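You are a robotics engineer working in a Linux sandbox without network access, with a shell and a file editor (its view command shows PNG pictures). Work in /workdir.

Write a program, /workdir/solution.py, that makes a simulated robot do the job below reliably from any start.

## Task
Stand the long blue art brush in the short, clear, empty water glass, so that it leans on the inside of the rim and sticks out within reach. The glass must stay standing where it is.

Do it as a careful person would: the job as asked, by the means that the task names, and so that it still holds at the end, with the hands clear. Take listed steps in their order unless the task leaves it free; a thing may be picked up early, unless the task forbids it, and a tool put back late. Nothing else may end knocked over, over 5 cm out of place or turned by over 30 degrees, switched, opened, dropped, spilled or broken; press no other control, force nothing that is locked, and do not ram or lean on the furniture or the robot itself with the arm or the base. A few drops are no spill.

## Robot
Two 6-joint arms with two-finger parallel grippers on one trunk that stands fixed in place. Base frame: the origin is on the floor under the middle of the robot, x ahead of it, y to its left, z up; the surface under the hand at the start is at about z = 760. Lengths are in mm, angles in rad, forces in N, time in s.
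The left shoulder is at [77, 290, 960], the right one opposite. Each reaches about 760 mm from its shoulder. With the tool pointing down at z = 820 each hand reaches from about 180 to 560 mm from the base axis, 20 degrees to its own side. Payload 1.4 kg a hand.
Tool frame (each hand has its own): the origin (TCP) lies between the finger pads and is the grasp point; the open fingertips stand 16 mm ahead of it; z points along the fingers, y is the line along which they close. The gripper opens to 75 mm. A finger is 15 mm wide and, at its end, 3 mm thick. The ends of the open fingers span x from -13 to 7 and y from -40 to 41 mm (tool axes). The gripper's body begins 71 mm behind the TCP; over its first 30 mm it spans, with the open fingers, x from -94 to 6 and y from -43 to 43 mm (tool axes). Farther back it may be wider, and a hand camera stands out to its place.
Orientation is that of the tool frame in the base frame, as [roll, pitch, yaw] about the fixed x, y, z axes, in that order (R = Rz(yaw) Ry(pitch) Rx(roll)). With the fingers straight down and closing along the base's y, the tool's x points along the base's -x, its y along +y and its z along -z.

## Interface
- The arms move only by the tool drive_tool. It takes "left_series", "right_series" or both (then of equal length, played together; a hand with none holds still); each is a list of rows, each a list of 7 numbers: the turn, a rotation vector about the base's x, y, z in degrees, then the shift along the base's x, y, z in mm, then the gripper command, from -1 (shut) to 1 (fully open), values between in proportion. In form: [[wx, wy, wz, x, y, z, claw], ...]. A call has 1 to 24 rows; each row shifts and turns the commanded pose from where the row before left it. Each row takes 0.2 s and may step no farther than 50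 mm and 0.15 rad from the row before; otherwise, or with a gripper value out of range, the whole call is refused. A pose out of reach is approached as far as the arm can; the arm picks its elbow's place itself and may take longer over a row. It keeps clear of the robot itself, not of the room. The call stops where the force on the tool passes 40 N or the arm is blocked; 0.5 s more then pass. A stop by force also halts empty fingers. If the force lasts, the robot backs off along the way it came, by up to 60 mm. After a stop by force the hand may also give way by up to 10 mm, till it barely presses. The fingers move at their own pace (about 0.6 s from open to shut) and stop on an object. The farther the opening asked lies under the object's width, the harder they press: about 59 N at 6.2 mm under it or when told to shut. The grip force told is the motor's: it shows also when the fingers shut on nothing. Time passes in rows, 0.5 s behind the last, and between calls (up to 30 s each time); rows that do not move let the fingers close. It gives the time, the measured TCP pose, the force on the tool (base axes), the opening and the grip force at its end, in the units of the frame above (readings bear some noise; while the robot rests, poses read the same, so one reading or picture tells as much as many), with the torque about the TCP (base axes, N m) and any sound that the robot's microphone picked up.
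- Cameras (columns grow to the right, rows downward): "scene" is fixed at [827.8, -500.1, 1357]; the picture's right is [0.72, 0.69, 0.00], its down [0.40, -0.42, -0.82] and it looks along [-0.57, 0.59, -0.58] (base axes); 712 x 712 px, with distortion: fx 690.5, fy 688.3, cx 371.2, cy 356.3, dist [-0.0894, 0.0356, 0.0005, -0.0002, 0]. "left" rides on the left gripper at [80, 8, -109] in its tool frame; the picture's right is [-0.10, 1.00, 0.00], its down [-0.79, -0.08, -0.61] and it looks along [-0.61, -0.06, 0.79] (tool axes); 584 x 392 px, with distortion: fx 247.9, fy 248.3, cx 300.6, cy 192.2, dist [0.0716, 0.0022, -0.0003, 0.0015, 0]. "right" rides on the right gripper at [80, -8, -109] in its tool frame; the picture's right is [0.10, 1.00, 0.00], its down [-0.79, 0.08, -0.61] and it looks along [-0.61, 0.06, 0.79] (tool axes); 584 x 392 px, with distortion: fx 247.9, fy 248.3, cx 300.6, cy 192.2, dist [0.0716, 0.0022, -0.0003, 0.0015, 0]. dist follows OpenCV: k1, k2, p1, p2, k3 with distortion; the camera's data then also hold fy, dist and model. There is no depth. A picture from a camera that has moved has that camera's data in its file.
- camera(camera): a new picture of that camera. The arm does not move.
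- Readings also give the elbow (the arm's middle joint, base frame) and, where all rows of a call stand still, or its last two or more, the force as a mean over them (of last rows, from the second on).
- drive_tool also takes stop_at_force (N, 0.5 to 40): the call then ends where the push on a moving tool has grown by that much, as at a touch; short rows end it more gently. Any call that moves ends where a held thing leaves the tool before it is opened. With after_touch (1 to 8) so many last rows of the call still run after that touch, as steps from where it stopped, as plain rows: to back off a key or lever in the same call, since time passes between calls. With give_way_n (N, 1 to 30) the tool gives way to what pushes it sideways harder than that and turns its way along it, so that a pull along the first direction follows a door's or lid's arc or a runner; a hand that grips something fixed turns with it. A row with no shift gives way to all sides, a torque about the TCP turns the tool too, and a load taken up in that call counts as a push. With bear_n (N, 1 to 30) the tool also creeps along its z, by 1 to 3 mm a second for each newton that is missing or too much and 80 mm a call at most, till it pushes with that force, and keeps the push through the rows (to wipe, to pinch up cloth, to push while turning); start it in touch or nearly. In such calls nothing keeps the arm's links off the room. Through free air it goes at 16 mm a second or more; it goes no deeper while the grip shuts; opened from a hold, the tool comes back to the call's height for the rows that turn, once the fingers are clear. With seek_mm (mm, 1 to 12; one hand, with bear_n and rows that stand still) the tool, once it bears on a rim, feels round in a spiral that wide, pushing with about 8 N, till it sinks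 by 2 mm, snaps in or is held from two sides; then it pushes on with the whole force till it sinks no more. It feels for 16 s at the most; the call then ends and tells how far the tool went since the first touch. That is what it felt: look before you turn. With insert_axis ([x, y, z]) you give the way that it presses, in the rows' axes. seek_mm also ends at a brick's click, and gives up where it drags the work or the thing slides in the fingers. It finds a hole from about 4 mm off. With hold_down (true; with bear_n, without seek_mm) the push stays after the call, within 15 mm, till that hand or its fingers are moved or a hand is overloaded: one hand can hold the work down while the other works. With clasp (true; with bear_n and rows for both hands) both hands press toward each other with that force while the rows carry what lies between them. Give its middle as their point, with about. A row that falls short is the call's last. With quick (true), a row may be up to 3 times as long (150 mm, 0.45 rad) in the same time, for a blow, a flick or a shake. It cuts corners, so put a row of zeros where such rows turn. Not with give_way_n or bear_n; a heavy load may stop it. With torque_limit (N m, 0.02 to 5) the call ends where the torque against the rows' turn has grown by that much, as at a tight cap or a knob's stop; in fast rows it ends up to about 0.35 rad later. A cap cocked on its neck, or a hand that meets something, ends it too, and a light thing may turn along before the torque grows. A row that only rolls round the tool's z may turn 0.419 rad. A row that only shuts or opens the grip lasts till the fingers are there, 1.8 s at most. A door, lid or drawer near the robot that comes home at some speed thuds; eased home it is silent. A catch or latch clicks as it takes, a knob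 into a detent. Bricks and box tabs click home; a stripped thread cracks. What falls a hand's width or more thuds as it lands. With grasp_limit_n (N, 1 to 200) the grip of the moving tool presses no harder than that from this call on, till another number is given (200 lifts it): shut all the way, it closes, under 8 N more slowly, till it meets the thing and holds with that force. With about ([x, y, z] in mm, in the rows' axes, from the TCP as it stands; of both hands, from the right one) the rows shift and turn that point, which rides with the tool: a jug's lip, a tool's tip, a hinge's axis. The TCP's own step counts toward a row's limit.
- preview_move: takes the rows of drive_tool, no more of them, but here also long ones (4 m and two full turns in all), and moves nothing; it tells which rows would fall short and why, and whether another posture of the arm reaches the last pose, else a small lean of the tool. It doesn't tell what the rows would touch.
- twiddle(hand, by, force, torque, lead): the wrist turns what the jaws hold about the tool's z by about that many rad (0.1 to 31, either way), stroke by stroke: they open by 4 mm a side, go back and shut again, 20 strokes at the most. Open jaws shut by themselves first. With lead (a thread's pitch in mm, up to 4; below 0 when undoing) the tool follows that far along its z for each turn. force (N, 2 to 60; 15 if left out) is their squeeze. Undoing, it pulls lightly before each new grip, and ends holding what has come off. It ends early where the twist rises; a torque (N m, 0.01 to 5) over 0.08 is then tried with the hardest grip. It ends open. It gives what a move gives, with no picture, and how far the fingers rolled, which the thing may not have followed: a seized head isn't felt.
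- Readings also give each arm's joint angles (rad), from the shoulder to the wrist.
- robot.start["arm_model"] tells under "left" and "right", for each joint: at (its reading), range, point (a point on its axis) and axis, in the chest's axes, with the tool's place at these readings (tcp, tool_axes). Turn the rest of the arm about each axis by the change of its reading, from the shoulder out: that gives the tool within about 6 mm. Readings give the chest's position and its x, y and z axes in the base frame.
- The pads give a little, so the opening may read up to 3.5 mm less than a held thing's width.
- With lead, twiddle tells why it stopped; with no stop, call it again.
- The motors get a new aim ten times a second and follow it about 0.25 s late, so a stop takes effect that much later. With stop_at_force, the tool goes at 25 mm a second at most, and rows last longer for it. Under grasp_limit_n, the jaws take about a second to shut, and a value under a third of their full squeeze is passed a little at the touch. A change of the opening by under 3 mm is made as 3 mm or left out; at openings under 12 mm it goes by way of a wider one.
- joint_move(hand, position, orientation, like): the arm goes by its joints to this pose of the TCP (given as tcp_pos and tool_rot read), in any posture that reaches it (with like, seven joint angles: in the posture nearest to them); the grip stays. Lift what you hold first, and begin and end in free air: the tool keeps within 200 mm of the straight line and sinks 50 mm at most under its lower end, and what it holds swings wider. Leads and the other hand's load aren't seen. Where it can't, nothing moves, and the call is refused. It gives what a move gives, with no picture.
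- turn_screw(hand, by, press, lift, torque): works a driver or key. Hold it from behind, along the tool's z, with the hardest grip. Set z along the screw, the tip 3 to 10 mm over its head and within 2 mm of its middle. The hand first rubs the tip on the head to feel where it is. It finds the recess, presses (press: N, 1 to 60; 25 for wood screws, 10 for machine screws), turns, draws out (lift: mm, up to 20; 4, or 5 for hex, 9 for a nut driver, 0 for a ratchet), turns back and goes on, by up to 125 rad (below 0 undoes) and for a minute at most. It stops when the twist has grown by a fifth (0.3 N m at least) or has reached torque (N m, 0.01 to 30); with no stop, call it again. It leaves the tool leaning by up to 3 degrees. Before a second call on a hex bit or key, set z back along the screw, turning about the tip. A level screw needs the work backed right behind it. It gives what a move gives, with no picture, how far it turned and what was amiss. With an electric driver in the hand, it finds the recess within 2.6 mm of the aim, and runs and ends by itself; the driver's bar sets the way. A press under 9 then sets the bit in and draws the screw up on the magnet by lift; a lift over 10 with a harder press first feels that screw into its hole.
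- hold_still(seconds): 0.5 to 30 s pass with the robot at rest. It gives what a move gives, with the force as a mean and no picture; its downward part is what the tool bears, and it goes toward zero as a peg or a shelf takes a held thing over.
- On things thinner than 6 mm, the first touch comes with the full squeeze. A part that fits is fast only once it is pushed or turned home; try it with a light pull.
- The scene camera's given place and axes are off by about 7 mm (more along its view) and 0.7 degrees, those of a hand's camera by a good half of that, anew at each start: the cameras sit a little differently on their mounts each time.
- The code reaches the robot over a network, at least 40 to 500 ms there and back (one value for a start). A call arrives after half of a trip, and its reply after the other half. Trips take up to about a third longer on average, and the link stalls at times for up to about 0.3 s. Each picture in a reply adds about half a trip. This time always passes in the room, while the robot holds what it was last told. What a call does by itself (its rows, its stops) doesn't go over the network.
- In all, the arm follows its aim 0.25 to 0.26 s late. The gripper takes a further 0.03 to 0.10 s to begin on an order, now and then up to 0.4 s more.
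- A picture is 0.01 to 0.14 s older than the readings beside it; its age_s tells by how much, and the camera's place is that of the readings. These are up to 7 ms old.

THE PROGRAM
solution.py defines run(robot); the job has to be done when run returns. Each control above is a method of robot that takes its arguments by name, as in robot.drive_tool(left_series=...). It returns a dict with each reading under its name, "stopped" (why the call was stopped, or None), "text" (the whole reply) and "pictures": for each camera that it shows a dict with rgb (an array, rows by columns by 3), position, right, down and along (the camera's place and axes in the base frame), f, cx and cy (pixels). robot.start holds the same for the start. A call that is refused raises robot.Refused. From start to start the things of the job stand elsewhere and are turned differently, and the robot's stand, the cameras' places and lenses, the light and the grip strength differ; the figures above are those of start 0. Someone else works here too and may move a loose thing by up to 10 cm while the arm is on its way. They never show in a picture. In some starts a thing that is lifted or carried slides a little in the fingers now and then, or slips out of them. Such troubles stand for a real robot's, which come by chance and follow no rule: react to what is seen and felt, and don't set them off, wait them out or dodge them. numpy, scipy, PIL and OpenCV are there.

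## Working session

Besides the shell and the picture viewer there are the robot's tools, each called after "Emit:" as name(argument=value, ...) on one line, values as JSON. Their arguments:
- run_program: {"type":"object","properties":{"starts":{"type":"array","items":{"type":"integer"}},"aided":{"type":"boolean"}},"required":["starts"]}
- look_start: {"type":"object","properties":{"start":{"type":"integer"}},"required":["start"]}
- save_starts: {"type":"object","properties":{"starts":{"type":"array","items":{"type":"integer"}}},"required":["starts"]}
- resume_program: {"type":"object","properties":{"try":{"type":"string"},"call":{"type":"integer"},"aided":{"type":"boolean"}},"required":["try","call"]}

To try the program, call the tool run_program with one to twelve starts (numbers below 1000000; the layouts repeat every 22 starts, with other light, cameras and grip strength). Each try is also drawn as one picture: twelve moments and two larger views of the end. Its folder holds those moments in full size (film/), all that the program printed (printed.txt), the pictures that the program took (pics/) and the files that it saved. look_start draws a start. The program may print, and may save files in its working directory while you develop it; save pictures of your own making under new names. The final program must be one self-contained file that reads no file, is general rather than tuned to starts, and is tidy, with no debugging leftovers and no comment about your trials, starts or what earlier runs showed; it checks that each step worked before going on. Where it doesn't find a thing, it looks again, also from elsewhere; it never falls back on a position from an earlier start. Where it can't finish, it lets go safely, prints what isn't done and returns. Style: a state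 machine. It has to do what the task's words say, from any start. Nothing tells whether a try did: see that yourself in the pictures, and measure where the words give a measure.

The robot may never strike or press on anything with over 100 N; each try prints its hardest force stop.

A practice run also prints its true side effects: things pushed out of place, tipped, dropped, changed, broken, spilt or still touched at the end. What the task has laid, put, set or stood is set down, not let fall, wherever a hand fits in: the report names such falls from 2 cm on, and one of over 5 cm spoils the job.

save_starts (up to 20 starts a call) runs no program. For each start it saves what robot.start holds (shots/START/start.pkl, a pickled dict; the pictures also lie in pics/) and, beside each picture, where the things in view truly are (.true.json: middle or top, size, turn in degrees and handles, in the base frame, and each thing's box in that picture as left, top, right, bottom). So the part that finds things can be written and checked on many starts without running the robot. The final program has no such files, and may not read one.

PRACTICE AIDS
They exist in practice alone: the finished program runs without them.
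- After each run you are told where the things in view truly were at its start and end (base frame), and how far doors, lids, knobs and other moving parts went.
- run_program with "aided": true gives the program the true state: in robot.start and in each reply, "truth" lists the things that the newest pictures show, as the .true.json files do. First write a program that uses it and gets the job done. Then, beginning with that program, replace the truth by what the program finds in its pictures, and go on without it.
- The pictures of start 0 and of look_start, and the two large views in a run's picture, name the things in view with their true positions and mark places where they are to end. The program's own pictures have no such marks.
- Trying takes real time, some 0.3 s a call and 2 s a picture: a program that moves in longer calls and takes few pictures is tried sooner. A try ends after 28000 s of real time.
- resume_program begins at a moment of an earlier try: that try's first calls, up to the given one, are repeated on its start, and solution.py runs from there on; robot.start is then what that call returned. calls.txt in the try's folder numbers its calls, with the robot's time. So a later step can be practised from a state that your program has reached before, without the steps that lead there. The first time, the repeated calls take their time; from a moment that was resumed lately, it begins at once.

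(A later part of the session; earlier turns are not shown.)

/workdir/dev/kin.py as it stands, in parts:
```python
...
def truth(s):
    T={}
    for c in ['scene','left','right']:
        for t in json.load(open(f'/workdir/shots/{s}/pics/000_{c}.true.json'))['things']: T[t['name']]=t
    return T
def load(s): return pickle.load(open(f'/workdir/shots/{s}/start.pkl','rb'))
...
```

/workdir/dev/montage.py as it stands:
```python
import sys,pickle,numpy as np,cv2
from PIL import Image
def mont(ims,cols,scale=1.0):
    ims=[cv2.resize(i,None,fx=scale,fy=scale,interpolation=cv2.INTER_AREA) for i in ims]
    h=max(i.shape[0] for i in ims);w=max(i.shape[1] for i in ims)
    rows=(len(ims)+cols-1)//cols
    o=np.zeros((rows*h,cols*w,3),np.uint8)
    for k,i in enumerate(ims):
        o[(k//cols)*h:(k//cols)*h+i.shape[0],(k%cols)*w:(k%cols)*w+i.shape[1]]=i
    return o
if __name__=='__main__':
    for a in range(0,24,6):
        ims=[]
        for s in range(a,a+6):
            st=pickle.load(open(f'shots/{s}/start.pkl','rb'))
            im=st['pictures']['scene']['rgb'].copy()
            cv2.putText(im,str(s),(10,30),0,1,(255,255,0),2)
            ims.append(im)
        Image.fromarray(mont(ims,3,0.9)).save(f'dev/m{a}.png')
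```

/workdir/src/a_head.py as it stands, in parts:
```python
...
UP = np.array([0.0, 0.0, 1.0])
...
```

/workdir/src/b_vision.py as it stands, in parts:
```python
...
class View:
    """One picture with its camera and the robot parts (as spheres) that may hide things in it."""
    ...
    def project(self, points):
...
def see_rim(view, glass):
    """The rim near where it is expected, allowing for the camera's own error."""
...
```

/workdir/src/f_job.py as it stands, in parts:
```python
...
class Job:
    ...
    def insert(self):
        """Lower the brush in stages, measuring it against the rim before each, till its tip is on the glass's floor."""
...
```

View /workdir/dev/a.png

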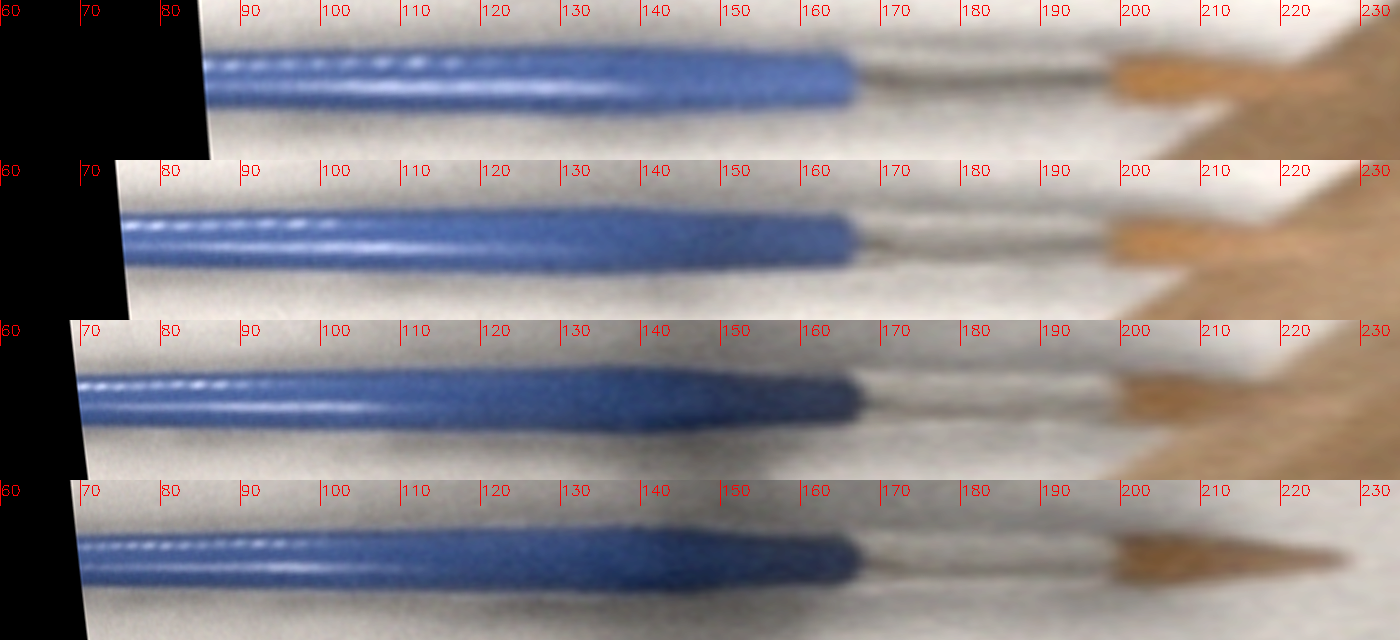

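```bash
cd /workdir; cat dev/t_vis.py dev/kin.py | head -60; python3 - <<'E'
import json,glob,collections,numpy as np
H=collections.defaultdict(list)
for s in range(22):
    d={}
    for f in glob.glob(f'shots/{s}/pics/*.true.json'):
        for t in json.load(open(f))['things']: d[t['name']]=t
    g=np.array(d['brush water glass']['centre'])
    out=[(n,np.round(np.array(t['centre'])[:2]).tolist(),t['foot_top_z'][1],round(np.hypot(*(np.array(t['centre'])-g)[:2]))) for n,t in d.items() if 'centre' in t and 'foot_top_z' in t and t['foot_top_z'][1]>790 and n!='brush water glass']
    print(s,g[:2],sorted(out,key=lambda o:o[-1])[:2])
E
```

```text
import sys,time;sys.path.insert(0,'dev')
from kin import truth,load
exec(open('src/a_head.py').read()+open('src/b_vision.py').read())
np.set_printoptions(precision=1,suppress=True,linewidth=170)
NOS=np.array([[0,0,-1e4,1.]])
for s in range(40):
    st=load(s);T=truth(s);t0=time.time()
    v=View(st['pictures']['scene'],NOS)
    G=np.array(T['brush water glass']['centre']);G[2]=870
    b=T['art brush'];u=heading(np.radians(b['yaw']));B=Brush(np.array(b['centre'])-u*112.5,u)
    rim=search_rim(v);t1=time.time();f=search_brush(v);t2=time.time()
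    if rim is None or f is None: print(s,'MISS',rim is None,f is None);continue
    fit=Fit([(v,f[1],rim)],f[0],rim.centre.astype(float),True,(30,.3))
    pts=on_plane(v,rim.rays,RIM_Z)[:,:2];sol=np.linalg.lstsq(np.c_[2*pts,np.ones(len(pts))],(pts**2).sum(1),rcond=None)[0]
    m={k:on_plane(v,r,LYING_Z) for k,r in f[1].marks.items()}
    print(s,'cover %.2f r %.1f'%(rim.cover,np.sqrt(sol[2]+sol[:2]@sol[:2])),'dG',fit.glass-G,'dB',along(fit.brush,112.5)-along(B,112.5),'ang %.1f'%np.degrees(angle_between(fit.brush.axis,u)),'like %.2f'%likeness(v,f[0]),'len',norm(m[0]-m[166]).round(1) if len(m)==2 else list(m),'mis %.1f'%fit.misfit,'t %.1f %.1f %.1f'%(t1-t0,t2-t1,time.time()-t2))
import pickle,json,numpy as np
from scipy.spatial.transform import Rotation as Rot
LO=np.array([-2.58309,-1.53589,0.03491,-1.53589,0.03491,-2.05949]);HI=np.array([3.01942,2.05949,3.05433,1.53589,3.10669,2.05949])
def ik(hand,p,R):
    s=1 if hand=='left' else -1
    p=np.atleast_2d(p);R=R.reshape(-1,3,3)
    x,z=R[:,:,0],R[:,:,2]
    w=p-44*x-166.3*z-np.array([60,300*s,960])
    az=np.arctan2(w[:,1],w[:,0]);r=np.hypot(w[:,0],w[:,1])
    er=np.stack([np.cos(az),np.sin(az),0*az],1);n=np.stack([-np.sin(az),np.cos(az),0*az],1)
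    zr=(z*er).sum(1);zn=(z*n).sum(1)
    pitch=np.arctan2(-z[:,2],zr); pitch=np.where(pitch<-np.pi/2,pitch+2*np.pi,pitch)
    yaw=np.arcsin(np.clip(zn,-1,1))
    a=r-20-74*np.cos(pitch);b=w[:,2]+74*np.sin(pitch)
    d=np.hypot(a,b);L1,L2=264,np.hypot(245,60)
    c1=np.clip((L1**2+d**2-L2**2)/(2*L1*d),-1,1);c2=np.clip((L1**2+L2**2-d**2)/(2*L1*L2),-1,1)
    q1=np.pi/2-np.arctan2(b,a)-np.arccos(c1)
    q3=np.pi-np.arccos(c2)+np.arctan2(60,245)
    q4=pitch-(q1+q3-np.pi/2)
    up=er*np.sin(pitch)[:,None]+np.array([0,0,1.])*np.cos(pitch)[:,None]
    x0=-up;y0=np.cross(z,x0)
    roll=np.arctan2((x*y0).sum(1),(x*x0).sum(1))
    q=np.stack([-s*az,q1,q3,q4,np.pi/2+s*yaw,-s*roll],1)
    return q,L1+L2-d
def truth(s):
    T={}
    for c in ['scene','left','right']:
        for t in json.load(open(f'/workdir/shots/{s}/pics/000_{c}.true.json'))['things']: T[t['name']]=t
    return T
def load(s): return pickle.load(open(f'/workdir/shots/{s}/start.pkl','rb'))
if __name__=='__main__':
    np.set_printoptions(precision=2,suppress=True,linewidth=170)
    st=load(0)
    for h in('left','right'):
        print(ik(h,np.array(st[h+'_tcp_pos'])-0,Rot.from_euler('xyz',st[h+'_tool_rot']).as_matrix()),st[h+'_joint angles'])
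    for s in range(22):
        T=truth(s);b=T['art brush'];c=np.array(b['centre']);y=np.radians(b['yaw']);u=np.array([np.cos(y),np.sin(y),0])
        out=f'{s:2d} '
        for down in('handle','bristle'):
          for case in 'BA':
            d=-u if down=='handle' else u
            g=c+d*(112.5-140)
            mx=d if case=='B' else -d
            res=[]
0 [ 344. -184.] [('yellow blending tool', [322.0, -399.0], 833.0, 216), ('pink blending tool', [371.0, -449.0], 833.0, 266)]
1 [409.  -7.] [('yellow blending tool', [357.0, -364.0], 833.0, 361), ('yellow pigment pad lid', [567.0, -380.0], 820.0, 405)]
2 [ 440. -148.] [('yellow blending tool', [392.0, -400.0], 833.0, 257), ('pink blending tool', [442.0, -449.0], 833.0, 301)]
3 [455.   6.] [('yellow blending tool', [357.0, -364.0], 833.0, 383), ('pink blending tool', [407.0, -414.0], 833.0, 423)]
4 [536. -97.] [('yellow pigment pad lid', [602.0, -415.0], 820.0, 325), ('yellow pigment ink pad', [602.0, -415.0], 816.0, 325)]
5 [ 355. -116.] [('yellow blending tool', [357.0, -435.0], 833.0, 319), ('pink blending tool', [407.0, -484.0], 833.0, 372)]
6 [ 397. -212.] [('yellow blending tool', [357.0, -435.0], 833.0, 227), ('pink blending tool', [407.0, -484.0], 833.0, 272)]
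7 [371. -42.] [('yellow blending tool', [286.0, -364.0], 833.0, 333), ('yellow pigment pad lid', [496.0, -380.0], 820.0, 360)]
8 [419. -47.] [('yellow blending tool', [357.0, -364.0], 833.0, 323), ('pink blending tool', [407.0, -414.0], 833.0, 367)]
9 [429. -40.] [('yellow blending tool', [322.0, -400.0], 833.0, 376), ('pink blending tool', [371.0, -449.0], 833.0, 413)]
10 [ 386. -115.] [('yellow blending tool', [357.0, -364.0], 833.0, 251), ('pink blending tool', [407.0, -414.0], 833.0, 300)]
11 [443. -69.] [('yellow blending tool', [393.0, -329.0], 833.0, 265), ('pink blending tool', [442.0, -378.0], 833.0, 309)]
12 [ 411. -111.] [('yellow blending tool', [357.0, -364.0], 833.0, 259), ('pink blending tool', [407.0, -414.0], 833.0, 303)]
13 [349. -98.] [('yellow blending tool', [357.0, -435.0], 833.0, 337), ('pink blending tool', [407.0, -484.0], 833.0, 390)]
14 [373. -13.] [('yellow blending tool', [393.0, -329.0], 833.0, 317), ('pink blending tool', [442.0, -378.0], 833.0, 371)]
15 [422. -37.] [('yellow blending tool', [357.0, -364.0], 833.0, 333), ('yellow pigment pad lid', [567.0, -380.0], 820.0, 372)]
16 [367. -29.] [('yellow blending tool', [357.0, -364.0], 833.0, 335), ('pink blending tool', [407.0, -414.0], 833.0, 387)]
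17 [395.   8.] [('yellow blending tool', [322.0, -329.0], 833.0, 345), ('yellow pigment pad lid', [531.0, -345.0], 820.0, 378)]
18 [375.  -1.] [('yellow blending tool', [322.0, -329.0], 833.0, 332), ('pink blending tool', [371.0, -378.0], 833.0, 377)]
19 [436.   8.] [('yellow blending tool', [357.0, -364.0], 833.0, 380), ('pink blending tool', [407.0, -414.0], 833.0, 423)]
20 [431.  -9.] [('yellow blending tool', [392.0, -329.0], 833.0, 322), ('pink blending tool', [442.0, -378.0], 833.0, 369)]
21 [366. -68.] [('yellow blending tool', [357.0, -364.0], 833.0, 296), ('pink blending tool', [407.0, -414.0], 833.0, 348)]
```

```bash
cd /workdir; cat > dev/t5.py <<'E'
import sys;sys.path.insert(0,'dev')
from replay import *
from kin import truth,load
ims=[]
for s in range(40):
    st=load(s);T=truth(s);G=np.array(T['brush water glass']['centre']);G[2]=870
    p=st['pictures']['scene'];v=View(p,np.array([[0,0,0,1.]]))
    r=see_rim(v,G)
    if r is None or r.cover<0.8:
        c=v.project(G-40*UP);im=cv2.getRectSubPix(np.asarray(p['rgb']),(130,130),tuple(map(float,c)));im=cv2.resize(im,None,fx=3.5,fy=3.5,interpolation=cv2.INTER_CUBIC)
        cv2.putText(im,'%d %s'%(s,r and round(r.cover,2)),(5,25),0,.8,(255,0,255),2);ims.append(im)
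print(len(ims));Image.fromarray(mont(ims,4)).save('dev/a.png')
E
python3 dev/t5.py
```

```text
14
```

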